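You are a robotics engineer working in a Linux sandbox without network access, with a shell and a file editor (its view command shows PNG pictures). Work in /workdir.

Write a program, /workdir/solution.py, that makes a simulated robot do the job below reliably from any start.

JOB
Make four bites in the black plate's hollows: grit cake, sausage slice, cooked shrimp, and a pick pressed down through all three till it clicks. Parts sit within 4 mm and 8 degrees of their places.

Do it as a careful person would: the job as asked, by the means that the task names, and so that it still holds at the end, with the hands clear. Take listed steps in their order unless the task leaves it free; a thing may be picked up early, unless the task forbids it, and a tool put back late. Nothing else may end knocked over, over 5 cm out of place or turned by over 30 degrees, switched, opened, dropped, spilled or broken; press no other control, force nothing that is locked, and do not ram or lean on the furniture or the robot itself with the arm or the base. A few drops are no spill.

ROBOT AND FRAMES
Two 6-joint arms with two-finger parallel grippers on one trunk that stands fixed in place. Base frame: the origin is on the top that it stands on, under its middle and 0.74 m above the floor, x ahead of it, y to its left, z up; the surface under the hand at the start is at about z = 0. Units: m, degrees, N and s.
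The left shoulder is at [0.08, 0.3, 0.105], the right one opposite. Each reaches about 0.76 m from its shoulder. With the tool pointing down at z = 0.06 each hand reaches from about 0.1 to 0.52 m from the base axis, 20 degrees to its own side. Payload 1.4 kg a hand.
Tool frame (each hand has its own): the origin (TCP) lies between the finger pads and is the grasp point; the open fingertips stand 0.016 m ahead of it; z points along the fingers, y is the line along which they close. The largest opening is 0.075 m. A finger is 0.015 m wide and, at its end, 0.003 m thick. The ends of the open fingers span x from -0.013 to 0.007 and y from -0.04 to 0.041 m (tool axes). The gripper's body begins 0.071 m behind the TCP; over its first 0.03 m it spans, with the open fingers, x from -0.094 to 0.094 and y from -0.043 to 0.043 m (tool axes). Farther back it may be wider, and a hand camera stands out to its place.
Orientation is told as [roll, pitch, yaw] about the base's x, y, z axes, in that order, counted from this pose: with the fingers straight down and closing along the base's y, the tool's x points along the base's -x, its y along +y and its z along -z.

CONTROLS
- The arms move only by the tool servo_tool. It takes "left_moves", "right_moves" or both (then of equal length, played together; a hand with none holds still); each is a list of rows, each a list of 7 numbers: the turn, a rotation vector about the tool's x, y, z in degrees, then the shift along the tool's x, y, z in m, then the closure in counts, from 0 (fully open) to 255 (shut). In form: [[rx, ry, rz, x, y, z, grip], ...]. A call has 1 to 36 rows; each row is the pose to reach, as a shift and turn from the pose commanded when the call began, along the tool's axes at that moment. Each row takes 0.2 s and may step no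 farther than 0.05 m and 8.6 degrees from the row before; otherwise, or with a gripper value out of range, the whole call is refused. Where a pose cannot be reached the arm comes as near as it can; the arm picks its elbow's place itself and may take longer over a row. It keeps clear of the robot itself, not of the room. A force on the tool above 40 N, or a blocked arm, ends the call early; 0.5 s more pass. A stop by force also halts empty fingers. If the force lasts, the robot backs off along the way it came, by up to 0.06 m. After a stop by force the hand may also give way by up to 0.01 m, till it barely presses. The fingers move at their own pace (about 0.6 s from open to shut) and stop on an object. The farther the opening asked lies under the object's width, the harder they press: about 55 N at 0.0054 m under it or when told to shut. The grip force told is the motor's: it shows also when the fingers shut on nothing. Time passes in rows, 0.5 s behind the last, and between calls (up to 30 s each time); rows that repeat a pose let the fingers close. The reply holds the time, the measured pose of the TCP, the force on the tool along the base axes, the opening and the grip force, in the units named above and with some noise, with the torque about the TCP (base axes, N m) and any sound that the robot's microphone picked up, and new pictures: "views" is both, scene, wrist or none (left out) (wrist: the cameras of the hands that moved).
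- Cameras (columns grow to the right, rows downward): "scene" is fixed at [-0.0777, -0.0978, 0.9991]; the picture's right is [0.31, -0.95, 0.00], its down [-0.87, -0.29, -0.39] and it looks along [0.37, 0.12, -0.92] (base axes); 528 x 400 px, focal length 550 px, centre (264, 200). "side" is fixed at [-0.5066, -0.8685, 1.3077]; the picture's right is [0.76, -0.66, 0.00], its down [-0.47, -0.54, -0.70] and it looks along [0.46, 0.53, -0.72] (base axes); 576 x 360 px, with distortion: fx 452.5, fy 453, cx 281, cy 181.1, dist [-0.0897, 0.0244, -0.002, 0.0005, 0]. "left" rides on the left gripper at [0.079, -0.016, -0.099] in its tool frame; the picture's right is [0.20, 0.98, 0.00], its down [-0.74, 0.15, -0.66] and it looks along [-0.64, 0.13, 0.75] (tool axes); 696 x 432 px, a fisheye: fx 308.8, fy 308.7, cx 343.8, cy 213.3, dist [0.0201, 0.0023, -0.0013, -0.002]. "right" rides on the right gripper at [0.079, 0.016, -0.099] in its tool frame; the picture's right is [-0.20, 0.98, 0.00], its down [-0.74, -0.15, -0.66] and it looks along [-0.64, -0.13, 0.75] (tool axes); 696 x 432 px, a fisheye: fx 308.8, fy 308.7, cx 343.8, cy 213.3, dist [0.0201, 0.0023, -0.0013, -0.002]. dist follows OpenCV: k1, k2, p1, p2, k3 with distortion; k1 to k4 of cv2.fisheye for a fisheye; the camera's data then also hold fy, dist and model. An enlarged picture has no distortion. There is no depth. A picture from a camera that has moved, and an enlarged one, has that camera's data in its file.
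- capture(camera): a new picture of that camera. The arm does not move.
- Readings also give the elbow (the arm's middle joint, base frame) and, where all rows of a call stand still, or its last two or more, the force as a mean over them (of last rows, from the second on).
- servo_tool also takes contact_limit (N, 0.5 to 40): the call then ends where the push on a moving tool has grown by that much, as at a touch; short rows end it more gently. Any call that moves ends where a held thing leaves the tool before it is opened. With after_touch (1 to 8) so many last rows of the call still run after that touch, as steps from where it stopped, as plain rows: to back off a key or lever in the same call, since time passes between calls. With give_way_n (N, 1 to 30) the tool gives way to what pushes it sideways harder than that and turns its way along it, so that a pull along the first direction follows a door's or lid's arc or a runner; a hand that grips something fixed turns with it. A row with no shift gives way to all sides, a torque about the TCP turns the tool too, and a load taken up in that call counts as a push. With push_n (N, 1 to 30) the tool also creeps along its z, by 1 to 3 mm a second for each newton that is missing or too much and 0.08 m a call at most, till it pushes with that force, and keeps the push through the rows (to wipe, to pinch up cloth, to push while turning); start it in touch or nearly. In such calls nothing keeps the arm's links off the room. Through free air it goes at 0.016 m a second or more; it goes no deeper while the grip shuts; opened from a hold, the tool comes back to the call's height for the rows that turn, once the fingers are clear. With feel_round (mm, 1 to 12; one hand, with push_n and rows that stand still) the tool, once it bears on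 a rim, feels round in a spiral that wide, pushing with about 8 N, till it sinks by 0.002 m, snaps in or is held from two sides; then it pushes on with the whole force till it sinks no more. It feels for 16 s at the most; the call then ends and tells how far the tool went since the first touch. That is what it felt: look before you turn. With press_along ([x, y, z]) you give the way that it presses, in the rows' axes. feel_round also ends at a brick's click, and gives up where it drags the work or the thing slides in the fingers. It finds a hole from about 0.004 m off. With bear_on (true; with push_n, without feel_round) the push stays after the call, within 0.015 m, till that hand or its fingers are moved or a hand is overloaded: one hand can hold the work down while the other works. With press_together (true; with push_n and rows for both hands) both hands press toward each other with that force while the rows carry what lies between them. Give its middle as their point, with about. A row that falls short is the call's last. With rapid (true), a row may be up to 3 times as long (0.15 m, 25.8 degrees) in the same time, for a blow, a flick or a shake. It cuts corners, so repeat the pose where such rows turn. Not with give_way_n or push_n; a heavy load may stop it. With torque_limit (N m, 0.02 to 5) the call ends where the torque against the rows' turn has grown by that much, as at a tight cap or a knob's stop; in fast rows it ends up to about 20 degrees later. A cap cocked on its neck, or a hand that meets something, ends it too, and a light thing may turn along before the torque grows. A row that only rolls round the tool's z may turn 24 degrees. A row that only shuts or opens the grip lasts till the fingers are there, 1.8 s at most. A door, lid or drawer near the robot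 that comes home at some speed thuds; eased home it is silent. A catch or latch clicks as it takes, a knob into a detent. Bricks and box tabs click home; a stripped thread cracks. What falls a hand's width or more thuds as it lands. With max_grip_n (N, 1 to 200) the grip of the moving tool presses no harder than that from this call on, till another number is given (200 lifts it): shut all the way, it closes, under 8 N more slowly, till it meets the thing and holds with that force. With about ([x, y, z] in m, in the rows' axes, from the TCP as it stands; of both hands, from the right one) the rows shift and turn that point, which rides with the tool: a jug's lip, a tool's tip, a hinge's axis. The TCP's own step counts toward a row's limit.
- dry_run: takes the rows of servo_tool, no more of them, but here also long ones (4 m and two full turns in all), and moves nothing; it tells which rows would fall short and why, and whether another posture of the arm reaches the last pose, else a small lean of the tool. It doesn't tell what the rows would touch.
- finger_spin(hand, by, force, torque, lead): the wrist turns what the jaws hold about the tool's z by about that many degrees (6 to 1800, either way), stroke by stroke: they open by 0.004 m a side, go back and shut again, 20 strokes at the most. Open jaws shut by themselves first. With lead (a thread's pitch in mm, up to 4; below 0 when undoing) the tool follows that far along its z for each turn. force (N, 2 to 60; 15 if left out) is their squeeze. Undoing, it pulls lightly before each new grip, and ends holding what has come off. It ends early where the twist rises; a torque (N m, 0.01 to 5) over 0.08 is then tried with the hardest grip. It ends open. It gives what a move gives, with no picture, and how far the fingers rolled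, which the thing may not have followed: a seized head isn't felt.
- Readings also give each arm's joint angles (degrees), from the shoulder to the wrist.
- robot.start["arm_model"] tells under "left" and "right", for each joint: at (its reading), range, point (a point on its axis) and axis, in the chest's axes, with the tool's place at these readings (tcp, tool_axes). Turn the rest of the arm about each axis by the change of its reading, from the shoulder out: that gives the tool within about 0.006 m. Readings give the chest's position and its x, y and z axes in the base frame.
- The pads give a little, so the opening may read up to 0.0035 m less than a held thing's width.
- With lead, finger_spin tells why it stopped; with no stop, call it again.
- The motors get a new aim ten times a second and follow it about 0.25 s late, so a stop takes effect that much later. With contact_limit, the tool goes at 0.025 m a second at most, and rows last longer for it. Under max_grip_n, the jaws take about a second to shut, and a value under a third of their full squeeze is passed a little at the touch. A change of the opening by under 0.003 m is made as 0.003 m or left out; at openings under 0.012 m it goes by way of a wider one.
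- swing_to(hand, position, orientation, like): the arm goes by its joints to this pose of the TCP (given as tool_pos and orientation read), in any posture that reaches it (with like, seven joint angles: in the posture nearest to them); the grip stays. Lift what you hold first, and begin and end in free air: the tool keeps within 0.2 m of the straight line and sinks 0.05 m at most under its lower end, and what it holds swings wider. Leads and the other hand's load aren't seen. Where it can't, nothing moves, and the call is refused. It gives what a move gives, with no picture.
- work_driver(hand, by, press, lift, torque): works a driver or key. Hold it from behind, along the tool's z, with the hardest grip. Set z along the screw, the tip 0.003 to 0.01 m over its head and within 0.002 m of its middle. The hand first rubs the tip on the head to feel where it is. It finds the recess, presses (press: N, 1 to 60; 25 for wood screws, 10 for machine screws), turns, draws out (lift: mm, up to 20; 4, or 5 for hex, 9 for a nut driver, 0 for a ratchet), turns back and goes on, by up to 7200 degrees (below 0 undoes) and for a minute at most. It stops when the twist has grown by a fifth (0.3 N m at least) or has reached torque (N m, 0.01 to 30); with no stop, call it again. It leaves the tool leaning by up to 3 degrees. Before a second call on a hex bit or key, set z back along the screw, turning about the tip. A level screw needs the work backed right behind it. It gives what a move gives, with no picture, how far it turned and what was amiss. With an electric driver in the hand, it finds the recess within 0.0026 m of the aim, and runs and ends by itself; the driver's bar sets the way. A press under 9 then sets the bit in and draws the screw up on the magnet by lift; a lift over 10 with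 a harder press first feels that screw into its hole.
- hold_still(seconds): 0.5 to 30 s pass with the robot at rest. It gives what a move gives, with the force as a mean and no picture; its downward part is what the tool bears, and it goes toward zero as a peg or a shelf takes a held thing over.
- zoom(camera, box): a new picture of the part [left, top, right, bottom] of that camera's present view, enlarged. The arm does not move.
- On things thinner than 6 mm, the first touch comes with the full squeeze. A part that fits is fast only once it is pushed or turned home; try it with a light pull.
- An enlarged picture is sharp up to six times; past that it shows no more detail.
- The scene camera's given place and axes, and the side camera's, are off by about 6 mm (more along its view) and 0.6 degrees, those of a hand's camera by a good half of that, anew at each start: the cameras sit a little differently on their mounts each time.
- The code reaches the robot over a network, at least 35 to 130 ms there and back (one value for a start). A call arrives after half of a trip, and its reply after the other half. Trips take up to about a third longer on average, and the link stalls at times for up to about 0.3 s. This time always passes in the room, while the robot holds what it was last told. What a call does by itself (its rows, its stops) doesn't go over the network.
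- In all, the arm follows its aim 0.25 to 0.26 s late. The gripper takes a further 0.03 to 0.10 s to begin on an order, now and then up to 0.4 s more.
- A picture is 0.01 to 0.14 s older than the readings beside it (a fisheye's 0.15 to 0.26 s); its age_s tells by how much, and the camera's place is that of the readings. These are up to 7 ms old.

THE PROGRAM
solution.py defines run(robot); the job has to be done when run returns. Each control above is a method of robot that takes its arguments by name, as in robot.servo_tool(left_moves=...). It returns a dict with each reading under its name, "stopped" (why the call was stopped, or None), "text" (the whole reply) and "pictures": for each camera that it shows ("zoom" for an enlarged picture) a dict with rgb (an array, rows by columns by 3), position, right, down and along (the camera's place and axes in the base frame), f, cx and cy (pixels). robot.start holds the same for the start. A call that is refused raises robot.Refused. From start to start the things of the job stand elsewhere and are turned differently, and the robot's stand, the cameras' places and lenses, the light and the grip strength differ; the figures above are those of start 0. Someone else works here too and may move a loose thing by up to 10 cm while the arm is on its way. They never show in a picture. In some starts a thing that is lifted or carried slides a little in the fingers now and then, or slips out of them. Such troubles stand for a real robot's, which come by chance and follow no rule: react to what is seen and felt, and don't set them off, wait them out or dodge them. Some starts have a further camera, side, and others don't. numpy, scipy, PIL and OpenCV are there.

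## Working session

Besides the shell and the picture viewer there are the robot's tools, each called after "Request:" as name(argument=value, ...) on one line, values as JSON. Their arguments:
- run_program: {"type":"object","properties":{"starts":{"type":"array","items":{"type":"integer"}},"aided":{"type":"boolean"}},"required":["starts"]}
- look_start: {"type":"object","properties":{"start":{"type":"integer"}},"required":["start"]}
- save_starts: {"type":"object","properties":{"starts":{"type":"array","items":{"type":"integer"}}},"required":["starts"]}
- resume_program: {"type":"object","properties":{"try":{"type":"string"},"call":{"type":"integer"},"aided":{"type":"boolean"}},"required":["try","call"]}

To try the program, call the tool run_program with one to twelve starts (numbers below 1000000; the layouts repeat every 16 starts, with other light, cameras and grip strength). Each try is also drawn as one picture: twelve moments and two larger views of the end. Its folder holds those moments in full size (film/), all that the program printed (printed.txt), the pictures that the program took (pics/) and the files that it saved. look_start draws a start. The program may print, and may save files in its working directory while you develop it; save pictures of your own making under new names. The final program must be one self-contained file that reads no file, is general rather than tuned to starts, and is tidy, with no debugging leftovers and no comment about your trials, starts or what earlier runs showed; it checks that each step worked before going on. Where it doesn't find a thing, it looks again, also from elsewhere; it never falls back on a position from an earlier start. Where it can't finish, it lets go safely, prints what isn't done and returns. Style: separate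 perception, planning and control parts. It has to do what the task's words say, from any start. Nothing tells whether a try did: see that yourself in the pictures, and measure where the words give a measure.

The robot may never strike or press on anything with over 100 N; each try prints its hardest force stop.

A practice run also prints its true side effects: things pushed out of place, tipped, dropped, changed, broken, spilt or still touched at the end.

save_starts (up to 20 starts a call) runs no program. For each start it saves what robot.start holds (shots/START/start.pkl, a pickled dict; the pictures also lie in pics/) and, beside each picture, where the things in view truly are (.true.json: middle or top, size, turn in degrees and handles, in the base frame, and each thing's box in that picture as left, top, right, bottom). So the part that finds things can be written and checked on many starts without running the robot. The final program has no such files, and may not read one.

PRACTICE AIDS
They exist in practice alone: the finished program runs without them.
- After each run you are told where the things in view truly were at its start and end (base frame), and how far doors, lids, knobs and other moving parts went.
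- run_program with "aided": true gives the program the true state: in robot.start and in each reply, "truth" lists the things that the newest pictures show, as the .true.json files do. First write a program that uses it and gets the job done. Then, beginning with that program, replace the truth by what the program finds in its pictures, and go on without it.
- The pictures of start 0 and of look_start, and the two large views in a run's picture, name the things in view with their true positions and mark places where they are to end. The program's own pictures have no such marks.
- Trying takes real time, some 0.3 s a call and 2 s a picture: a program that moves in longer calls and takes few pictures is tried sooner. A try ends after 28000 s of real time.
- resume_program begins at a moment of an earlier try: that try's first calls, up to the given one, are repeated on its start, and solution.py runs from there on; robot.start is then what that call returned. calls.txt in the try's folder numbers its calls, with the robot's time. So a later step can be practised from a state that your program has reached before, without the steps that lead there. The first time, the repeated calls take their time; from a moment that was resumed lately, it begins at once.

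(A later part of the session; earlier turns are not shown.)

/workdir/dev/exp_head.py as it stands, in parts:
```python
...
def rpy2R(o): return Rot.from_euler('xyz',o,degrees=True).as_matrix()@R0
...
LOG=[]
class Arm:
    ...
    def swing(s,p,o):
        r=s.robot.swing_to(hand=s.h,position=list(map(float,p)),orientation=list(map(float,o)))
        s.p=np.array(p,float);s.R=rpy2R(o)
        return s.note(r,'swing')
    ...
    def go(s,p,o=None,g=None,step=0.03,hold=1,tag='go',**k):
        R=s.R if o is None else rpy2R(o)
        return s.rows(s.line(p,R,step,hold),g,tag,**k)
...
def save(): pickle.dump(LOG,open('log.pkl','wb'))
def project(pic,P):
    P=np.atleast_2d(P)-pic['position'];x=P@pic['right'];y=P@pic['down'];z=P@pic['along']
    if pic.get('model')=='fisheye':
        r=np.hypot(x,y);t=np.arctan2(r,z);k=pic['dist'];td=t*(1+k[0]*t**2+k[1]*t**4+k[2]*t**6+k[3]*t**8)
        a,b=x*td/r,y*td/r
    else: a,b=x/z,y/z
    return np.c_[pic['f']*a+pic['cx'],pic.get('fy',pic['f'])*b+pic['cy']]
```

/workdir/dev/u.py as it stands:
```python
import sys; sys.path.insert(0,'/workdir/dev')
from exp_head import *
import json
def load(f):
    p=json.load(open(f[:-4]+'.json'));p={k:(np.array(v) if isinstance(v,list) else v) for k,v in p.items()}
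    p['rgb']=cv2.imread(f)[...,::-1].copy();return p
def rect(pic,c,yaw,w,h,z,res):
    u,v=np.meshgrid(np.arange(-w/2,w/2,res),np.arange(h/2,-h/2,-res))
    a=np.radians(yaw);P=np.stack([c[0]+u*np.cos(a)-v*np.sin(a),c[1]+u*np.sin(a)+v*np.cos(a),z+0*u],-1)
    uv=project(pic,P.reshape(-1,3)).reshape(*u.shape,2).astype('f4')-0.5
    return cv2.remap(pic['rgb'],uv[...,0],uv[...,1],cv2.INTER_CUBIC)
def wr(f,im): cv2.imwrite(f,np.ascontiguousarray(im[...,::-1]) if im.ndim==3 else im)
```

View /workdir/tmp/a.png

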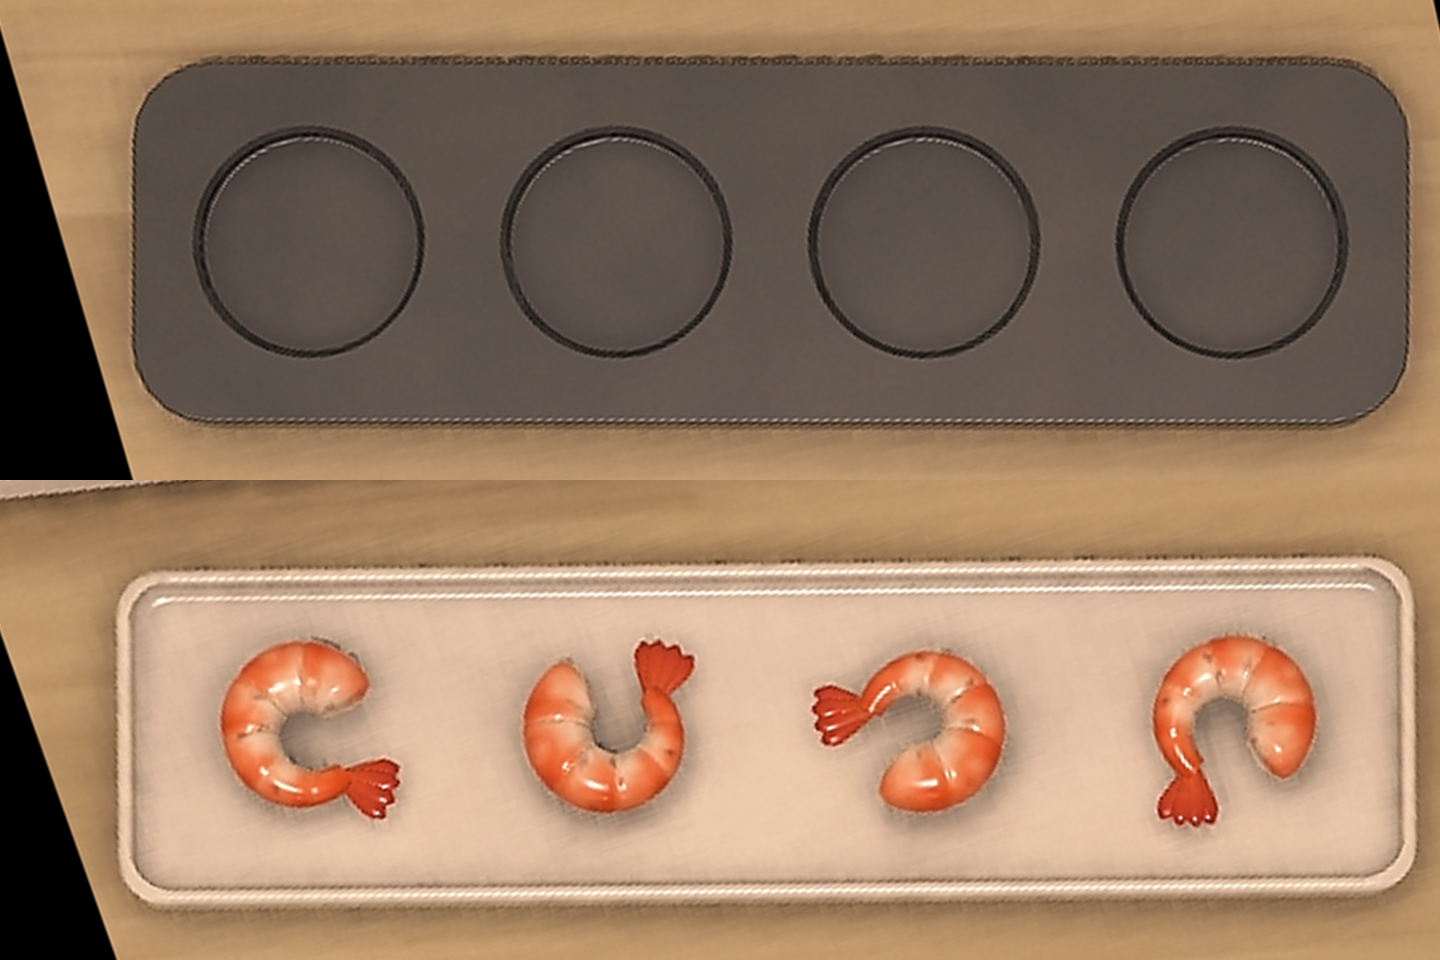

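```bash
cd /workdir; cat runs/004_start0/pics/122_zoom.json runs/004_start0/pics/121_right.json; cat > tmp/fit1.py <<'E'
import sys; sys.path.insert(0,'/workdir/dev')
from u import *
from scipy.optimize import least_squares
L=pickle.load(open('runs/004_start0/log.pkl','rb'))
obs=[(l['h'],l['r']) for l in L if l['tag']=='go' and l['r'].get('pictures')]
def outline(a=0.162,b=0.046,r=0.02,step=0.004):
    P=[];N=[]
    for sx,sy,a0 in((1,1,0),(-1,1,90),(-1,-1,180),(1,-1,270)):
        for t in np.radians(a0+np.linspace(0,90,9)):
            n=np.array([np.cos(t),np.sin(t)]);P.append([sx*(a-r),sy*(b-r)]+r*n);N.append(n)
    for s in(1,-1):
        for x in np.arange(-a+r+step,a-r,step):P.append([x,s*b]);N.append([0,s])
        for y in np.arange(-b+r+step,b-r,step):P.append([s*a,y]);N.append([s,0])
    return np.array(P),np.array(N,float)
a=np.radians(-92);Rz=np.array([[np.cos(a),-np.sin(a)],[np.sin(a),np.cos(a)]]);C=np.array([0.274,0.011])
P2,N2=outline();P2=P2@Rz.T+C;N2=N2@Rz.T
t=np.linspace(0,2*np.pi,48,endpoint=False);cn=np.c_[np.cos(t),np.sin(t)]
HP=np.vstack([C+Rz@[x,0]+0.0295*cn for x in(-.117,-.039,.039,.117)]);HN=np.vstack([cn]*4)
def moved(pic,x):
    q=dict(pic);R=Rot.from_rotvec(x[:3]).as_matrix()
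    for k in('right','down','along'):q[k]=R@pic[k]
    q['position']=pic['position']+x[3:6];return q
def search(img,uv,n,Ln,sg):
    ts=np.arange(-Ln-4,Ln+4.1,0.5)
    m=(uv[:,None]+ts[None,:,None]*n[:,None]-OFF).astype('f4')
    pr=cv2.remap(img,m[...,0],m[...,1],cv2.INTER_LINEAR,borderValue=np.nan)
    from scipy.ndimage import gaussian_filter1d as g
    d=g(pr,sg*2,axis=1,order=1)*2;d[:,:8]=0;d[:,-8:]=0;d=np.nan_to_num(d)
    i=d.argmax(1).clip(1,len(ts)-2);k=np.arange(len(i));y0,y1,y2=d[k,i-1],d[k,i],d[k,i+1]
    return ts[i]+0.25*(y0-y2)/np.minimum(y0-2*y1+y2,-1e-9),y1
OFF=0.5
out=[];vis=[]
for h,r in obs:
    pic=r['pictures'][h];im=pic['rgb'].astype('f4')
    lum=im.mean(2);ch=cv2.GaussianBlur(np.log((im[...,0]+8)/(im[...,2]+8)),(0,0),1)
    bad=np.zeros(lum.shape,bool);bad[345:]=1
    yy,xx=np.mgrid[:432,:696];bad|=np.hypot(xx-344,yy-213)>335
    fm=np.zeros(lum.shape,np.uint8)
    for poly in([[262,150],[278,150],[258,360],[130,360],[135,290]],[[420,180],[440,180],[550,350],[400,360]]):
        poly=np.array(poly)
        if h=='right':poly[:,0]=690-poly[:,0]
        cv2.fillPoly(fm,[poly],1)
    bad|=fm>0
    if r[h+'_opening']<0.07: continue
    ch[bad]=np.nan;lum[bad]=np.nan
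    x=np.zeros(6)
    for it,Ln in enumerate([40,30,20,12,8,5,4,3,2,2]):
        q=moved(pic,x)
        far=((P2-q['position'][:2])*N2).sum(1)>0
        P=np.c_[P2,np.where(far,0.012,0.0)];N=np.c_[N2,0*N2[:,0]]
        sets=[(P,N,ch if it<6 else lum)]
        if it>=7: sets=[(P[far],N[far],lum),(np.c_[HP,0*HP[:,0]+0.012],np.c_[HN,0*HP[:,0]],lum)]
        A=[]
        for P,N,img in sets:
            uv=project(q,P);T=project(q,P+1e-4*np.cross([0,0,1],N))-uv;n=np.c_[T[:,1],-T[:,0]];n/=np.linalg.norm(n,axis=1)[:,None]
            n*=np.sign(((project(q,P+1e-4*N)-uv)*n).sum(1))[:,None]
            d,s=search(img,uv,n,Ln,1.5 if it<6 else 0.8);ok=s>(0.03 if img is ch else 2.5)
            A.append((P[ok],(uv+d[:,None]*n)[ok],n[ok]))
        P,U,n=[np.vstack(z) for z in zip(*A)]
        f=lambda x:np.r_[((project(moved(pic,x),P)-U)*n).sum(1)/max(Ln/8,.3),x[:3]/0.06,x[3:]/0.012]
        s=least_squares(f,x,loss='cauchy',x_scale=[1,1,1,.1,.1,.1]);x=s.x
    q=moved(pic,x);Rt=rpy2R(r[h+'_orientation']);tcp=np.array(r[h+'_tool_pos'])
    dt=q['position']+Rot.from_rotvec(x[:3]).apply(tcp-pic['position'])-tcp
    print(h,len(P),'med %.2f'%np.median(abs(s.fun[:-6])*.3),'rot',np.degrees(x[:3]).round(1),'tool-rot',np.degrees(Rt.T@x[:3]).round(1),'cam',(x[3:]*1e3).round(1),'tcp',(dt*1e3).round(1),np.round(r[h+'_joint angles']))
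    out.append((h,r,x,len(P)))
    v=pic['rgb'].copy()
    for p in project(q,np.vstack([np.c_[P2,0*P2[:,0]+.012],np.c_[HP,0*HP[:,0]+.012]])):
        if abs(p).max()<2000:cv2.circle(v,(int(p[0]),int(p[1])),1,(0,255,0),-1)
    vis.append(v[:300])
pickle.dump(out,open('tmp/fit1.pkl','wb'))
wr('tmp/a.png',np.vstack([np.hstack(vis[i:i+2]) for i in(0,2,16,18)]))
E
python3 tmp/fit1.py
```

```text
{"position": [0.2041, -0.1898, 0.0784], "right": [-0.2817, 0.9245, 0.2568], "down": [-0.3481, -0.3479, 0.8706], "along": [0.8941, 0.1559, 0.4199], "f": 577.0, "cx": 330.6, "cy": 250.4, "age_s": 0.226}{"position": [0.2041, -0.1898, 0.0784], "right": [-0.2819, 0.9244, 0.2568], "down": [-0.3481, -0.348, 0.8705], "along": [0.894, 0.156, 0.4199], "f": 308.8, "cx": 343.8, "cy": 213.3, "fy": 308.7, "dist": [0.0201, 0.0023, -0.0013, -0.002], "model": "fisheye", "age_s": 0.213}left 219 med 0.26 rot [-2.2 -2.9 -0.8] tool-rot [-1.2 -3.3  1.1] cam [-9.9 -5.1 -4.6] tcp [-5.5 -9.7 -0.1] [47. 44.  0. 55. 87. 84. -8.]
left 232 med 0.19 rot [-1.2 -3.4 -1.2] tool-rot [ 2.4 -2.7  1.1] cam [-9.7 -8.9 -1.1] tcp [ -2.5 -12.3   1. ] [30. 20.  0. 84. 84. 89. 55.]
left 300 med 0.22 rot [-1.5 -3.3 -0.8] tool-rot [ 1.9 -3.   0.8] cam [-9.2 -7.2 -2. ] tcp [ -2.8 -10.8   1.1] [37. 29.  0. 70. 87. 87. 46.]
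left 239 med 0.32 rot [-1.6 -3.2 -1. ] tool-rot [ 1.5 -3.2  1. ] cam [-9.9 -7.5 -2.7] tcp [ -4.  -11.7   0.9] [ 40.   8.   0. 109.  68.  88.  39.]
left 270 med 0.21 rot [-2.2 -2.7 -1. ] tool-rot [ 2.  -2.9  0.5] cam [-9.9 -7.5 -2.9] tcp [ -4.8 -12.4  -0.5] [43. 15.  0. 89. 87. 96. 41.]
left 171 med 0.36 rot [-1.9 -2.  -1.8] tool-rot [ 2.6 -1.2  1.6] cam [-8.7 -7.8  3.1] tcp [ -3.3 -12.7   3.2] [ 37.   9.   0. 109.  68.  94.  66.]
left 190 med 0.25 rot [-1.8 -3.4 -1.7] tool-rot [ 3.2 -2.2  1.6] cam [-8.6 -3.7 -1.9] tcp [-1.3 -8.8  0.5] [ 30. -22.   0. 120.  82.  92.  58.]
left 253 med 0.38 rot [-1.6 -2.7 -0.8] tool-rot [ 1.7 -2.8  0.1] cam [-10.3  -8.7  -2.4] tcp [ -5.7 -12.3   0.8] [ 45.  10.   0. 103.  71. 100.  47.]
left 172 med 0.17 rot [-1.  -3.2 -1. ] tool-rot [ 3.  -1.2  1.2] cam [-9.3 -9.3  3.1] tcp [ -2.4 -11.7   4.3] [ 33. -28.   0. 128.  78.  86.  84.]
left 172 med 0.37 rot [-1.7 -2.5 -0.9] tool-rot [ 3.1 -0.3  0.5] cam [ -6.3 -10.6   3.1] tcp [ -1.2 -13.7   2.1] [46. 15.  0. 96. 76. 97. 99.]
left 262 med 0.45 rot [-1.5 -3.  -0.9] tool-rot [ 1.4 -3.1  0.5] cam [-10.2  -8.2  -2.8] tcp [ -5.3 -11.9   1.3] [ 46.  16.   0. 101.  64.  97.  43.]
left 51 med 0.84 rot [-1.5 11.8 -0.4] tool-rot [6.6 9.9 0.4] cam [ 44.7 -14.9  12.4] tcp [ 21.7 -18.3   0.9] [ 40. -18.   0. 129.  72.  87.  13.]
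left 47 med 1.18 rot [-2.3 16.1  1.2] tool-rot [10.6 12.4 -0. ] cam [ 55.6 -12.   21.4] tcp [ 24.5 -15.4   6.6] [ 41. -17.   0. 126.  75.  91.   9.]
left 259 med 0.29 rot [-1.7 -3.2 -1.2] tool-rot [ 0.8 -3.6  1. ] cam [-12.   -7.4  -3.4] tcp [ -6.5 -12.    1.2] [ 38.   6.   0. 101.  76.  92.  23.]
left 189 med 0.28 rot [-2.  -2.4 -2. ] tool-rot [ 2.6 -1.9  1.8] cam [-8.7 -4.1  0.8] tcp [-3.2 -9.9  2.5] [ 33.  -1.   0. 115.  69.  93.  50.]
left 194 med 0.27 rot [-1.8 -2.6 -1.4] tool-rot [ 2.4 -2.1  1.2] cam [-8.5 -5.4  0.4] tcp [ -3.1 -10.1   2.4] [ 33.  -1.   0. 115.  69.  93.  50.]
right 310 med 0.15 rot [-0.5  1.2 -0.9] tool-rot [-0.4  1.1  1.1] cam [-1.5 -1.3  1.1] tcp [-2.5 -3.2 -0.9] [43. 19.  0. 77. 77. 83. -2.]
right 251 med 0.20 rot [ 0.1  1.1 -0.8] tool-rot [-1.1  0.4  0.8] cam [-0.8 -0.2 -1.5] tcp [-2.  -0.6 -2.2] [ 40.  30.   0.  69.  87.  86. -21.]
right 314 med 0.11 rot [ 0.   1.1 -0.6] tool-rot [0.  1.  0.8] cam [-1.3  1.3  1.5] tcp [-3.3  0.5 -0. ] [37.  6.  0. 91. 76. 84. 40.]
right 255 med 0.14 rot [-0.1  1.  -1. ] tool-rot [-0.7  0.6  1. ] cam [-2.9 -2.4 -0.2] tcp [-3.4 -3.5 -1.3] [ 41.  19.   0.  80.  76.  87. -17.]
right 286 med 0.13 rot [ 0.1  0.5 -0.7] tool-rot [0.1 0.5 0.7] cam [ 1.5  0.4 -0.9] tcp [-0.  -0.3 -1.5] [44. 23.  0. 73. 87. 89. 63.]
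right 286 med 0.12 rot [-0.   0.5 -1.1] tool-rot [0.1 0.5 1.1] cam [ 0.9  1.8 -0.9] tcp [-0.8  0.6 -1.4] [44. 23.  0. 73. 87. 88. 63.]
right 291 med 0.15 rot [-0.2  1.1 -0.8] tool-rot [0.5 1.  0.9] cam [-0.8  0.3 -1.2] tcp [-2.8 -1.4 -2.8] [54. 13.  0. 84. 75. 95. 58.]
right 310 med 0.14 rot [-0.5  0.7 -1.1] tool-rot [0.3 0.9 1. ] cam [-0.8 -0.3 -1.6] tcp [-1.7 -2.7 -2.8] [54. 38.  0. 56. 83. 95. 30.]
right 272 med 0.16 rot [-0.6  1.  -0.9] tool-rot [-0.   1.2  0.8] cam [-2.   0.4 -0.1] tcp [-3.5 -1.8 -1.6] [48. 25.  0. 78. 79. 92. 18.]
right 303 med 0.15 rot [-0.2  0.7 -0.6] tool-rot [0.3 0.6 0.7] cam [-1.7  1.2 -0.5] tcp [-3.3  0.  -1.3] [45. 26.  0. 73. 79. 85. 56.]
right 117 med 0.15 rot [-0.3  0.9 -0.6] tool-rot [-0.4  0.8  0.7] cam [-4.  -1.5  0.4] tcp [-4.8 -2.8 -1. ] [ 43.   1.   0. 110.  63.  85.  -6.]
right 233 med 0.22 rot [-0.7  0.9 -0.8] tool-rot [0.1 1.1 0.8] cam [-2.4 -2.  -1.2] tcp [-3.1 -4.1 -3.1] [60. 16.  0. 91. 62. 91. 21.]
right 316 med 0.18 rot [-0.3  1.  -0.5] tool-rot [0.1 1.  0.5] cam [-2.7  1.3 -1.6] tcp [-4.1 -0.  -3.3] [57. 36.  0. 52. 87. 97. 38.]
right 109 med 0.16 rot [ 0.   1.7 -0.4] tool-rot [-1.3  0.9  0.6] cam [-1.  -3.5  1.4] tcp [-3.  -3.9 -0.7] [ 42.  -9.   0. 115.  63.  91. -15.]
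right 73 med 0.08 rot [1.2 2.4 1. ] tool-rot [-1.9  1.9  0.9] cam [ 6.8 -1.1 -5.7] tcp [  6.1   1.2 -10.4] [ 30. -37.   0. 136.  30.  96.   9.]
right 0 med nan rot [0. 0. 0.] tool-rot [0. 0. 0.] cam [0. 0. 0.] tcp [0. 0. 0.] [ 32. -48.   0. 163. -10. 101.   7.]
numpy/_core/fromnumeric.py:3860: RuntimeWarning: Mean of empty slice.
  return _methods._mean(a, axis=axis, dtype=dtype,
numpy/_core/_methods.py:144: RuntimeWarning: invalid value encountered in scalar divide
  ret = ret.dtype.type(ret / rcount)
```

View /workdir/tmp/a.png

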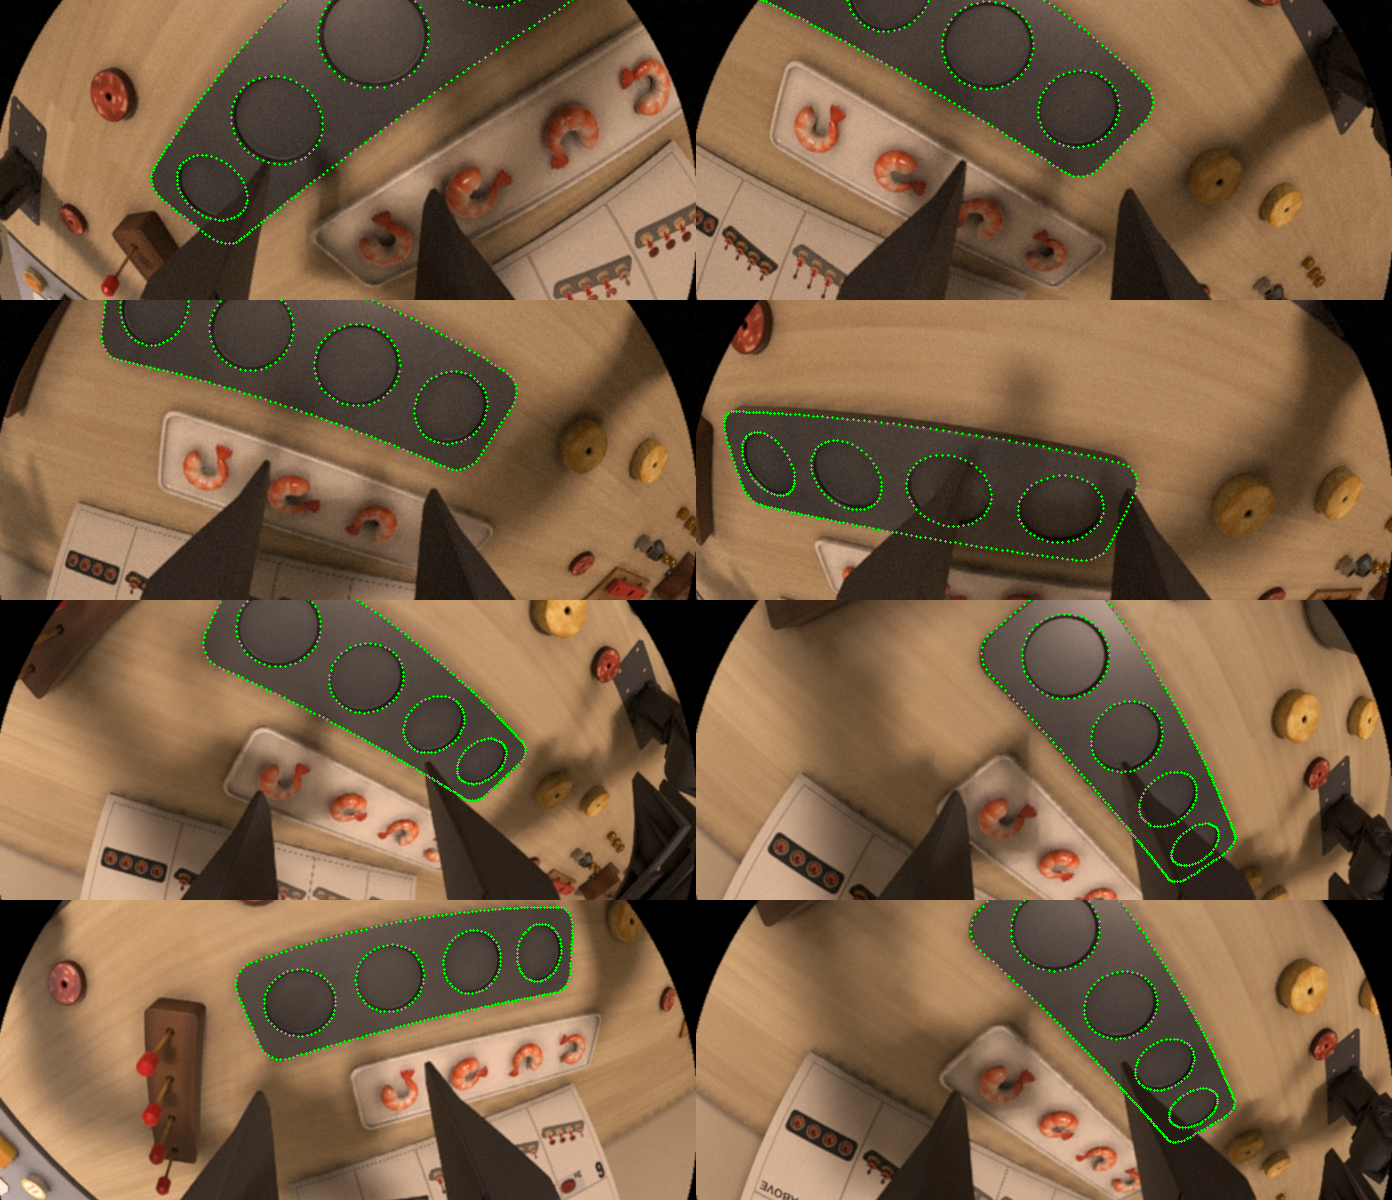

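```bash
cd /workdir; cat >> dev/u.py <<'E'
J=[0,1,3,4,5,6]
class Kin:
    def __init__(s,start,h):
        m=start['arm_model'][h];s.q0=np.radians(m['at'])[J];s.pt=np.array(m['point'])[J]+[0,0,0.105];s.ax=np.array(m['axis'])[J];s.ax/=np.linalg.norm(s.ax,axis=1)[:,None]
        s.p0=np.array(m['tcp'])+[0,0,0.105];s.R0=Rot.from_matrix(np.array(m['tool_axes']).T).as_matrix()
    def fk(s,q):
        R=np.eye(3);t=np.zeros(3);Jm=np.zeros((6,6));A=[];P=[]
        for i in range(6):
            A.append(R@s.ax[i]);P.append(R@s.pt[i]+t)
            Ri=Rot.from_rotvec(s.ax[i]*(q[i]-s.q0[i])).as_matrix()
            t=t+R@(s.pt[i]-Ri@s.pt[i]);R=R@Ri
        p=R@s.p0+t;A=np.array(A)
        return p,R@s.R0,np.vstack([np.cross(A,p-np.array(P)).T,A.T])
    def ik(s,p,R,q):
        q=q.copy()
        for _ in range(20):
            a,b,Jm=s.fk(q);e=np.r_[p-a,Rot.from_matrix(R@b.T).as_rotvec()]
            q+=np.linalg.solve(Jm,e)
            if abs(e).max()<1e-6:break
        return q
E
cat > tmp/fit2.py <<'E'
import sys; sys.path.insert(0,'/workdir/dev')
from u import *
from scipy.optimize import least_squares
np.set_printoptions(suppress=True,linewidth=200)
O=pickle.load(open('tmp/fit1.pkl','rb'));st=pickle.load(open('shots/0/start.pkl','rb'))
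LG=pickle.load(open('runs/004_start0/log.pkl','rb'))
for h in('left','right'):
    K=Kin(st,h);D=[]
    for hh,r,x,n in O:
        if hh!=h or n<160:continue
        q=np.radians(r[h+'_joint angles'])[J];p,R,_=K.fk(q);tp=np.array(r[h+'_tool_pos']);tR=rpy2R(r[h+'_orientation'])
        pic=r['pictures'][h];Rc=np.c_[pic['right'],pic['down'],pic['along']]
        print('fk-err',((p-tp)*1e3).round(1),Rot.from_matrix(R@tR.T).as_rotvec(degrees=True).round(2),'cam in tool',(tR.T@(pic['position']-tp)*1e3).round(1))
        D.append((q,tp,tR,pic['position'],Rc,x))
    def f(z):
        res=[]
        for q,tp,tR,pc,Rc,x in D:
            p0,R0_,_=K.fk(q);p1,R1,_=K.fk(q+z[:6]);dR=R1@R0_.T
            c=p1+dR@(pc-p0+tR@z[6:9]);rv=Rot.from_matrix(dR).as_rotvec()+tR@z[9:12]
            c=c+np.r_[z[12:14],0]+np.cross([0,0,z[14]],c-[.274,.011,0]);rv=rv+[0,0,z[14]]
            # compare at a point on the plate
            la=Rc[:,2]*0.15
            res.append(np.r_[(c-pc-x[3:]+np.cross(rv-x[:3],la))/0.0005,(rv-x[:3])/np.radians(0.25)])
        return np.r_[np.ravel(res),z[:6]/np.radians(2),z[6:9]/0.003,z[9:12]/np.radians(.3),z[12:14]/0.0005,z[14]/np.radians(.3)]
    s=least_squares(f,np.zeros(15),x_scale=0.01);z=s.x
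    print(h,'dq',np.degrees(z[:6]).round(2),'mount',(z[6:9]*1e3).round(1),np.degrees(z[9:12]).round(2),(z[12:14]*1e3).round(1),np.degrees(z[14]).round(2))
    print((s.fun[:6*len(D)].reshape(-1,6)*[.5,.5,.5,.25,.25,.25]).round(2))
    q=D[0][0];print('tcp shift',((K.fk(q+z[:6])[0]-K.fk(q)[0])*1e3).round(1))
E
python3 tmp/fit2.py
```

```text
fk-err [ 0.  -0.3 -0.3] [-0.08  0.05 -0.09] cam in tool [ 79.3 -16.1 -98.6]
fk-err [ 0.1 -0.2 -0.1] [-0.06  0.02 -0.02] cam in tool [ 79.4 -16.2 -99. ]
fk-err [ 0.1  0.2 -0.2] [ 0.03  0.06 -0.07] cam in tool [ 79.  -16.2 -98.9]
fk-err [-0.   0.2 -0.1] [0.01 0.07 0.05] cam in tool [ 79.2 -16.2 -98.7]
fk-err [0.1 0.1 0.1] [-0.06 -0.08 -0.05] cam in tool [ 79.2 -16.3 -98.6]
fk-err [ 0.3 -0.1  0.2] [-0.03 -0.05  0.03] cam in tool [ 79.  -16.3 -98.9]
fk-err [-0.1  0.5 -0. ] [0.01 0.01 0.08] cam in tool [ 79.3 -15.8 -99. ]
fk-err [-0.1  0.3 -0.3] [ 0.11  0.03 -0.01] cam in tool [ 79.3 -16.6 -99.1]
fk-err [-0.5  0.1 -0.1] [ 0.01  0.07 -0.07] cam in tool [ 79.2 -16.1 -99. ]
fk-err [ 0.1 -0.1  0.3] [-0.02 -0.07 -0.05] cam in tool [ 79.1 -16.2 -99.2]
fk-err [ 0.3 -0.1 -0. ] [ 0.03 -0.02 -0.02] cam in tool [ 79.  -16.5 -98.9]
fk-err [ 0.4  0.2 -0. ] [ 0.   -0.01 -0.02] cam in tool [ 79.  -16.3 -99. ]
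fk-err [-0.1  0.6 -0.2] [ 0.04 -0.02 -0.09] cam in tool [ 79.1 -16.  -98.6]
fk-err [-0.2  0.   0.2] [ 0.06 -0.03 -0.1 ] cam in tool [ 79.4 -16.5 -98.9]
left dq [ 1.55 -0.39  0.54 -2.8   0.32 -0.83] mount [ 3.9 -1.6 -3.2] [ 0.29 -0.56  0.01] [-1.7  1.3] 1.26
[[ 0.54 -0.08  1.86 -0.31  0.74 -0.25]
 [ 0.07  0.93  0.19  0.    0.38  0.  ]
 [-0.84 -0.95  0.64 -0.15  0.4  -0.37]
 [-0.42  0.64  0.21 -0.2   0.42 -0.18]
 [ 0.21  0.44  0.62  0.21  0.18 -0.29]
 [ 0.4   0.5  -1.75  0.45 -0.76  0.58]
 [-0.9  -1.67  1.14  0.76  0.33  0.62]
 [ 0.64 -0.37  0.03 -0.25  0.23 -0.47]
 [ 1.25  0.56 -1.46  0.03  0.16 -0.08]
 [-1.37 -0.76  0.04  0.25 -0.02 -0.33]
 [-0.23 -0.56  0.4  -0.5   0.44 -0.31]
 [ 2.08  1.74 -0.24 -0.15  0.53  0.08]
 [ 0.1  -0.86 -0.9   0.67 -0.5   0.78]
 [ 0.19 -0.84 -0.91  0.43 -0.39  0.23]]
tcp shift [ -0.3 -13.1  -2.4]
fk-err [ 0.2 -0.3  0.2] [ 0.06 -0.09  0.  ] cam in tool [ 79.3  15.8 -99.5]
fk-err [0.5 0.  0.2] [ 0.09 -0.17 -0.08] cam in tool [ 79.3  15.7 -99.5]
fk-err [ 0.1 -0.1  0.1] [-0.05 -0.01  0.01] cam in tool [ 78.5  15.8 -99.6]
fk-err [0.3 0.4 0.1] [ 0.11 -0.01 -0.03] cam in tool [ 79.1  15.6 -99.6]
fk-err [ 0.2 -0.2  0.1] [0.06 0.03 0.01] cam in tool [ 78.3  16.  -99.6]
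fk-err [ 0.1 -0.4 -0.2] [-0.12  0.06  0.  ] cam in tool [ 78.5  16.  -99.7]
fk-err [-0.3 -0.1 -0.5] [-0.08  0.08  0.07] cam in tool [ 78.4  15.8 -99.4]
fk-err [ 0.2 -0.3 -0.5] [-0.09  0.04 -0.02] cam in tool [ 78.7  15.6 -99. ]
fk-err [ 0.1 -0.2 -0. ] [-0.01  0.06  0.  ] cam in tool [ 78.8  15.8 -99.6]
fk-err [ 0.3 -0.1  0.4] [ 0.1  -0.02  0.02] cam in tool [ 78.5  15.7 -99.7]
fk-err [0.4 0.1 0.5] [ 0.02 -0.01 -0.08] cam in tool [ 78.7  15.6 -99.3]
fk-err [-0.3 -0.  -0.3] [-0.12  0.01  0.06] cam in tool [ 78.8  15.6 -99.5]
right dq [-0.3   0.42  1.07 -0.51 -0.45  0.7 ] mount [ 2.   0.4 -4.8] [-0.14 -0.11  0.  ] [-0.  -0.2] 0.18
[[-0.17  0.72 -0.95  0.35 -0.06  0.13]
 [-0.08 -1.96  0.87 -0.3  -0.01 -0.1 ]
 [ 0.85 -1.08 -1.18 -0.11 -0.07 -0.16]
 [ 0.36  0.6  -0.8  -0.04  0.2   0.17]
 [-1.45  0.69  0.06 -0.37  0.34 -0.11]
 [-0.63 -0.08 -0.   -0.3   0.37  0.22]
 [-0.08  0.73  0.62 -0.06 -0.22  0.09]
 [-1.28  1.45  0.35  0.2   0.17  0.28]
 [ 0.34  0.08  0.13  0.31 -0.06  0.03]
 [ 1.31 -0.61 -0.37 -0.07  0.21 -0.2 ]
 [-0.54  0.44  0.67  0.31  0.09  0.04]
 [ 1.41 -0.8   0.69  0.01 -0.12 -0.26]]
tcp shift [-1.1 -0.9 -6.6]
```

```bash
cd /workdir; cat > dev/kin.py <<'E'
UP = np.array([0.0, 0.0, 1.0])
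MOVING_JOINTS = [0, 1, 3, 4, 5, 6]


def turn(vector):
    return cv2.Rodrigues(np.asarray(vector, float))[0]


def turn_vector(matrix):
    return Rot.from_matrix(matrix).as_rotvec()


def wrap(angle):
    return (angle + np.pi) % (2 * np.pi) - np.pi


class Kinematics:
    def __init__(self, model, chest):
        self.q0 = np.radians(model["at"])[MOVING_JOINTS]
        self.low, self.high = np.radians(model["range"])[MOVING_JOINTS].T
        self.points = np.array(model["point"])[MOVING_JOINTS] + chest
        self.axes = np.array(model["axis"])[MOVING_JOINTS]
        self.axes /= np.linalg.norm(self.axes, axis=1)[:, None]
        self.p0 = np.array(model["tcp"]) + chest
        self.r0 = Rot.from_matrix(np.array(model["tool_axes"]).T).as_matrix()
        self.base = self.points[0] * [1, 1, 0]
        self.hand = (self.p0 - self.points[4]) @ self.r0[:, 2]
        wrist = self.p0 - self.hand * self.r0[:, 2]
        self.links = np.linalg.norm(np.diff([*self.points[1:4], wrist], axis=0), axis=1)
        self.shoulder = np.array([np.linalg.norm((self.points[1] - self.base)[:2]), self.points[1, 2]])
        self.angles0 = self.plain_angles(self.p0, self.r0)
        self.signs = np.sign(wrap(self.plain_angles(*self.forward(self.q0 + 0.01)) - self.angles0))

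    def chain(self, q):
        r, t = np.eye(3), np.zeros(3)
        points, axes = [], []
        for point, axis, angle in zip(self.points, self.axes, q - self.q0):
            points.append(r @ point + t)
            axes.append(r @ axis)
            step = turn(axis * angle)
            t = t + r @ (point - step @ point)
            r = r @ step
        return r @ self.p0 + t, r @ self.r0, np.array(points), np.array(axes)

    def forward(self, q):
        return self.chain(q)[:2]

    def jacobian(self, q):
        p, _, points, axes = self.chain(q)
        return np.vstack([np.cross(axes, p - points).T, axes.T])

    def plain_angles(self, p, r):
        z = r[:, 2]
        wrist = p - self.hand * z - self.base
        azimuth = np.arctan2(wrist[1], wrist[0])
        out = np.array([np.cos(azimuth), np.sin(azimuth), 0.0])
        across = np.array([-out[1], out[0], 0.0])
        pitch = np.arctan2(z @ out, z[2]) % (2 * np.pi)
        upper, fore, last = self.links
        reach = np.array([wrist @ out, wrist[2]]) - last * np.array([np.sin(pitch), np.cos(pitch)]) - self.shoulder
        cosine = (reach @ reach - upper ** 2 - fore ** 2) / (2 * upper * fore)
        if abs(cosine) >= 1:
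            return None
        elbow = np.arccos(cosine)
        shoulder = np.arctan2(*reach) - np.arctan2(fore * np.sin(elbow), upper + fore * cosine)
        normal = np.cos(pitch) * out - np.sin(pitch) * UP
        return np.array([azimuth, shoulder, elbow, pitch - shoulder - elbow, np.arcsin(z @ across),
                         np.arctan2(normal @ r[:, 1], normal @ r[:, 0])])

    def inverse(self, p, r):
        angles = self.plain_angles(p, r)
        if angles is None:
            return None
        return wrap(self.q0 + self.signs * (angles - self.angles0))
E
cat > dev/exp2.py <<'E'
np.set_printoptions(suppress=True,linewidth=200)
class JArm(Arm):
    def __init__(s,robot,h):
        super().__init__(robot,h);s.K=Kinematics(robot.start['arm_model'][h],np.array([0,0,0.105]));s.verbose=False
    def note(s,r,tag):
        if s.h+'_tool_pos' in r: s.r=r
        LOG.append(dict(tag=tag,h=s.h,p=s.p.copy(),R=s.R.copy(),g=s.g,r=r))
        x=[x for x in r['text'].split('\n') if not x.startswith(('left_','right_','chest','clock','taken')) and 'joints allow' not in x and 'times;' not in x]
        if x or r['stopped']: print('  !!',tag,x,r['stopped'])
        return r
    def pose(s): return np.array(s.r[s.h+'_tool_pos']),rpy2R(s.r[s.h+'_orientation'])
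    def q(s): return s.K.inverse(*s.pose())
    def qc(s): return s.K.inverse(s.p,s.R)
    def jrows(s,qs,**k): return s.rows([s.K.forward(q) for q in qs],**k)
E
cat dev/exp_head.py dev/kin.py dev/exp2.py > solution.py; cat >> solution.py <<'E'
def run(robot):
  for h,sg in(('left',1),('right',-1)):
    A=JArm(robot,h);K=A.K
    for p,o in (([0.30,0.2*sg,0.11],[0,0,-20*sg]),([0.3,-0.05*sg,0.07],[0,-8*0,-40*sg])):
        if h=='right' and p[2]<0.1: continue
        A.swing([0.3,0.25*sg,0.15],[0,0,0]); A.go([p[0],p[1],0.11],[0,0,o[2]],hold=2) if p[2]>0.1 else A.go(p,o,hold=2)
        q0=A.qc();print(h,p,np.degrees(q0).round(1),'ikcheck',((K.forward(q0)[0]-A.p)*1e3).round(2))
        d=lambda:np.degrees(A.qc()-A.q()).round(2)
        pat=np.array([1,1,-1,-1,1,1.])
        for rep in range(2):
          for s in(1,-1):
            a=A.qc();b=q0+s*pat*np.radians(2.0)
            n=4 if rep==0 else 14
            A.jrows([a+(b-a)*t for t in np.arange(1,n+1)/n]);print(' sweep',n,s,d(),A.r[h+'_ft_force'])
        A.note(robot.hold_still(seconds=2),'hold');print(' hold',d())
        for amp,per,n in((1.2,2,16),(1.6,1,12),(1.0,1,8)):
          for s in(1,-1):
            b=q0+s*pat*np.radians(2.0);a=A.qc()
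            A.jrows([a+(b-a)*t for t in(.33,.67,1)])
            rows=[q0+np.radians(amp)*(1-k/n)*pat*(-s)*(-1)**(k//per) for k in range(n)]+[q0]
            A.jrows(rows);print(' dither',amp,per,n,s,d(),((A.pose()[0]-A.p)*1e3).round(1))
    A.go([0.3,0.3*sg,0.13],[0,0,0])
  save()
E
```

```text
(no output)
```

Request:
run_program(starts=[0])

```text
start 0: the program ran to its end; ended at 129 s after 59 calls; force stops 0; side effects: none; picture: runs/005_start0/film.png
truly, at the start (base frame, m): long stoneware plate middle [0.274, 0.011, 0.006], turned -92.0 degrees; grit cake middle [0.212, 0.391, 0.01], turned 170.0 degrees; sausage slice middle [0.097, 0.176, 0.005], turned -150.0 degrees; cooked shrimp middle [0.407, 0.193, 0.011], turned -83.0 degrees; grit cake middle [0.114, 0.072, 0.01], turned 99.0 degrees; sausage slice middle [0.378, 0.432, 0.005], turned -38.0 degrees; cooked shrimp middle [0.404, 0.115, 0.011], turned 7.0 degrees; grit cake middle [0.249, 0.272, 0.01], turned -54.0 degrees; sausage slice middle [0.161, -0.103, 0.005], turned -109.0 degrees; cooked shrimp middle [0.399, 0.039, 0.011], turned 122.0 degrees; grit cake middle [-0.003, 0.154, 0.01], turned -169.0 degrees; sausage slice middle [0.157, -0.295, 0.005], turned -13.0 degrees; cooked shrimp middle [0.393, -0.04, 0.011], turned -163.0 degrees; bamboo pick middle [0.245, -0.213, 0.044], turned -123.0 degrees; bamboo pick middle [0.283, -0.238, 0.044], turned -123.0 degrees; bamboo pick middle [0.322, -0.263, 0.044], turned -123.0 degrees
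truly, at the end (base frame, m): long stoneware plate middle [0.274, 0.011, 0.006], turned -92.0 degrees; grit cake middle [0.212, 0.391, 0.01], turned 170.0 degrees; sausage slice middle [0.097, 0.176, 0.005], turned -150.0 degrees; cooked shrimp middle [0.407, 0.193, 0.011], turned -83.0 degrees; grit cake middle [0.114, 0.072, 0.01], turned 99.0 degrees; sausage slice middle [0.378, 0.432, 0.005], turned -38.0 degrees; cooked shrimp middle [0.404, 0.115, 0.011], turned 7.0 degrees; grit cake middle [0.249, 0.272, 0.01], turned -54.0 degrees; sausage slice middle [0.161, -0.103, 0.005], turned -109.0 degrees; cooked shrimp middle [0.399, 0.039, 0.011], turned 122.0 degrees; grit cake middle [-0.003, 0.154, 0.01], turned -169.0 degrees; sausage slice middle [0.157, -0.295, 0.005], turned -13.0 degrees; cooked shrimp middle [0.393, -0.04, 0.011], turned -163.0 degrees; bamboo pick middle [0.245, -0.213, 0.044], turned -123.0 degrees; bamboo pick middle [0.283, -0.238, 0.044], turned -123.0 degrees; bamboo pick middle [0.322, -0.263, 0.044], turned -123.0 degrees
 7.5 97.2 75.4 90.   2.5] ikcheck [ 1.76 -2.39 12.59]
 sweep 4 1 [ 0.37  0.57 -0.65 -0.61  0.52  0.47] [-2.5, 2.7, -2.3]
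 sweep 4 -1 [-0.35 -0.75  0.26  0.81 -0.47 -0.45] [5.0, -3.2, 1.7]
 sweep 14 1 [ 0.29  0.19  0.06 -1.05  0.52  0.39] [-1.2, 1.3, -1.0]
 sweep 14 -1 [-0.43 -0.79  0.41  0.7  -0.47 -0.43] [2.0, -2.1, 0.8]
 hold [-0.43 -0.79  0.41  0.7  -0.47 -0.43]
 dither 1.2 2 16 1 [-0.19 -0.06 -0.23  0.19 -0.09  0.01] [-0.4 -0.5 -1.3]
 dither 1.2 2 16 -1 [ 0.01 -0.13 -0.08 -0.09  0.12  0.21] [-0.8 -0.  -0.9]
 dither 1.6 1 12 1 [-0.04 -0.19  0.02  0.16  0.   -0.24] [ 0.7 -0.5 -0.7]
 dither 1.6 1 12 -1 [ 0.   -0.01 -0.24  0.05  0.01 -0.2 ] [-0.8  0.3 -1.1]
 dither 1.0 1 8 1 [-0.08 -0.39  0.04  0.16  0.11 -0.08] [ 0.6 -1.  -1.5]
 dither 1.0 1 8 -1 [-0.14  0.23 -0.38 -0.16 -0.08 -0.04] [-2.4  0.6 -0.7]
left [0.3, -0.05, 0.07] [55.5 45.3 57.6 77.2 90.  15.5] ikcheck [-13.05  -0.56 -15.48]
 sweep 4 1 [ 0.46  0.51 -0.01 -0.85  0.8   0.77] [-5.3, 8.6, -2.5]
 sweep 4 -1 [-0.23 -1.15 -0.96  1.03 -0.6  -0.31] [-2.7, 2.3, -3.6]
 sweep 14 1 [ 0.33  0.6  -0.27 -0.25  0.53  0.44] [-2.5, 5.8, -0.9]
 sweep 14 -1 [-0.35 -0.82 -0.68  1.06 -0.55 -0.64] [1.1, -4.3, -0.7]
 hold [-0.33 -0.81 -0.65  1.02 -0.55 -0.62]
 dither 1.2 2 16 1 [-0.02 -0.38  0.   -0.06 -0.07  0.18] [-0.2  0.6 -2.6]
 dither 1.2 2 16 -1 [-0.06 -0.35  0.14 -0.1  -0.   -0.06] [-0.4 -0.1 -1.8]
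 dither 1.6 1 12 1 [ 0.02 -0.32  0.05 -0.26 -0.04  0.02] [-0.4  1.2 -2. ]
 dither 1.6 1 12 -1 [-0.07 -0.18  0.23 -0.43  0.12 -0.17] [-1.2  0.4 -0.2]
 dither 1.0 1 8 1 [-0.03 -0.43 -0.   -0.13  0.18 -0.03] [-1.1  0.5 -3. ]
 dither 1.0 1 8 -1 [ 0.12  0.17  0.1  -0.04  0.04  0.12] [0.9 0.1 1.6]
right [0.3, -0.2, 0.11] [22.6  7.6 96.7 75.7 90.   2.6] ikcheck [ 2.29  2.74 13.95]
 sweep 4 1 [ 0.58  0.54 -0.4  -0.81  0.62  0.78] [-4.2, -3.3, -2.5]
 sweep 4 -1 [-0.25 -0.41 -0.11  1.14 -0.68 -0.35] [4.2, 1.4, 1.8]
 sweep 14 1 [ 0.56  0.47  0.15 -0.9   0.68  0.46] [-0.8, -0.5, 1.3]
 sweep 14 -1 [-0.39 -0.19 -0.23  1.04 -0.67 -0.59] [3.9, 1.8, 0.5]
 hold [-0.37 -0.25 -0.19  0.97 -0.67 -0.57]
 dither 1.2 2 16 1 [ 0.14 -0.13 -0.2  -0.06  0.02  0.14] [-0.8 -0.9 -1.4]
 dither 1.2 2 16 -1 [-0.02 -0.02 -0.22 -0.26  0.03  0.08] [-2.  -0.6 -1. ]
 dither 1.6 1 12 1 [-0.06 -0.26  0.06 -0.1   0.02  0.04] [-0.2  0.3 -0.8]
 dither 1.6 1 12 -1 [ 0.01 -0.5   0.31 -0.31  0.13  0.11] [ 0.   0.4 -0.7]
 dither 1.0 1 8 1 [-0.05 -0.45  0.11 -0.06 -0.08 -0.05] [ 0.3  0.2 -1.4]
 dither 1.0 1 8 -1 [ 0.09  0.08  0.02 -0.19  0.21  0.19] [-0.8 -0.1  0.5]
```

```bash
cd /workdir; R=$(ls -d runs/* | tail -1); cat $R/printed.txt
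```

```text
left [0.3, 0.2, 0.11] [22.5  7.5 97.2 75.4 90.   2.5] ikcheck [ 1.76 -2.39 12.59]
 sweep 4 1 [ 0.37  0.57 -0.65 -0.61  0.52  0.47] [-2.5, 2.7, -2.3]
 sweep 4 -1 [-0.35 -0.75  0.26  0.81 -0.47 -0.45] [5.0, -3.2, 1.7]
 sweep 14 1 [ 0.29  0.19  0.06 -1.05  0.52  0.39] [-1.2, 1.3, -1.0]
 sweep 14 -1 [-0.43 -0.79  0.41  0.7  -0.47 -0.43] [2.0, -2.1, 0.8]
 hold [-0.43 -0.79  0.41  0.7  -0.47 -0.43]
 dither 1.2 2 16 1 [-0.19 -0.06 -0.23  0.19 -0.09  0.01] [-0.4 -0.5 -1.3]
 dither 1.2 2 16 -1 [ 0.01 -0.13 -0.08 -0.09  0.12  0.21] [-0.8 -0.  -0.9]
 dither 1.6 1 12 1 [-0.04 -0.19  0.02  0.16  0.   -0.24] [ 0.7 -0.5 -0.7]
 dither 1.6 1 12 -1 [ 0.   -0.01 -0.24  0.05  0.01 -0.2 ] [-0.8  0.3 -1.1]
 dither 1.0 1 8 1 [-0.08 -0.39  0.04  0.16  0.11 -0.08] [ 0.6 -1.  -1.5]
 dither 1.0 1 8 -1 [-0.14  0.23 -0.38 -0.16 -0.08 -0.04] [-2.4  0.6 -0.7]
left [0.3, -0.05, 0.07] [55.5 45.3 57.6 77.2 90.  15.5] ikcheck [-13.05  -0.56 -15.48]
 sweep 4 1 [ 0.46  0.51 -0.01 -0.85  0.8   0.77] [-5.3, 8.6, -2.5]
 sweep 4 -1 [-0.23 -1.15 -0.96  1.03 -0.6  -0.31] [-2.7, 2.3, -3.6]
 sweep 14 1 [ 0.33  0.6  -0.27 -0.25  0.53  0.44] [-2.5, 5.8, -0.9]
 sweep 14 -1 [-0.35 -0.82 -0.68  1.06 -0.55 -0.64] [1.1, -4.3, -0.7]
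 hold [-0.33 -0.81 -0.65  1.02 -0.55 -0.62]
 dither 1.2 2 16 1 [-0.02 -0.38  0.   -0.06 -0.07  0.18] [-0.2  0.6 -2.6]
 dither 1.2 2 16 -1 [-0.06 -0.35  0.14 -0.1  -0.   -0.06] [-0.4 -0.1 -1.8]
 dither 1.6 1 12 1 [ 0.02 -0.32  0.05 -0.26 -0.04  0.02] [-0.4  1.2 -2. ]
 dither 1.6 1 12 -1 [-0.07 -0.18  0.23 -0.43  0.12 -0.17] [-1.2  0.4 -0.2]
 dither 1.0 1 8 1 [-0.03 -0.43 -0.   -0.13  0.18 -0.03] [-1.1  0.5 -3. ]
 dither 1.0 1 8 -1 [ 0.12  0.17  0.1  -0.04  0.04  0.12] [0.9 0.1 1.6]
right [0.3, -0.2, 0.11] [22.6  7.6 96.7 75.7 90.   2.6] ikcheck [ 2.29  2.74 13.95]
 sweep 4 1 [ 0.58  0.54 -0.4  -0.81  0.62  0.78] [-4.2, -3.3, -2.5]
 sweep 4 -1 [-0.25 -0.41 -0.11  1.14 -0.68 -0.35] [4.2, 1.4, 1.8]
 sweep 14 1 [ 0.56  0.47  0.15 -0.9   0.68  0.46] [-0.8, -0.5, 1.3]
 sweep 14 -1 [-0.39 -0.19 -0.23  1.04 -0.67 -0.59] [3.9, 1.8, 0.5]
 hold [-0.37 -0.25 -0.19  0.97 -0.67 -0.57]
 dither 1.2 2 16 1 [ 0.14 -0.13 -0.2  -0.06  0.02  0.14] [-0.8 -0.9 -1.4]
 dither 1.2 2 16 -1 [-0.02 -0.02 -0.22 -0.26  0.03  0.08] [-2.  -0.6 -1. ]
 dither 1.6 1 12 1 [-0.06 -0.26  0.06 -0.1   0.02  0.04] [-0.2  0.3 -0.8]
 dither 1.6 1 12 -1 [ 0.01 -0.5   0.31 -0.31  0.13  0.11] [ 0.   0.4 -0.7]
 dither 1.0 1 8 1 [-0.05 -0.45  0.11 -0.06 -0.08 -0.05] [ 0.3  0.2 -1.4]
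 dither 1.0 1 8 -1 [ 0.09  0.08  0.02 -0.19  0.21  0.19] [-0.8 -0.1  0.5]
```

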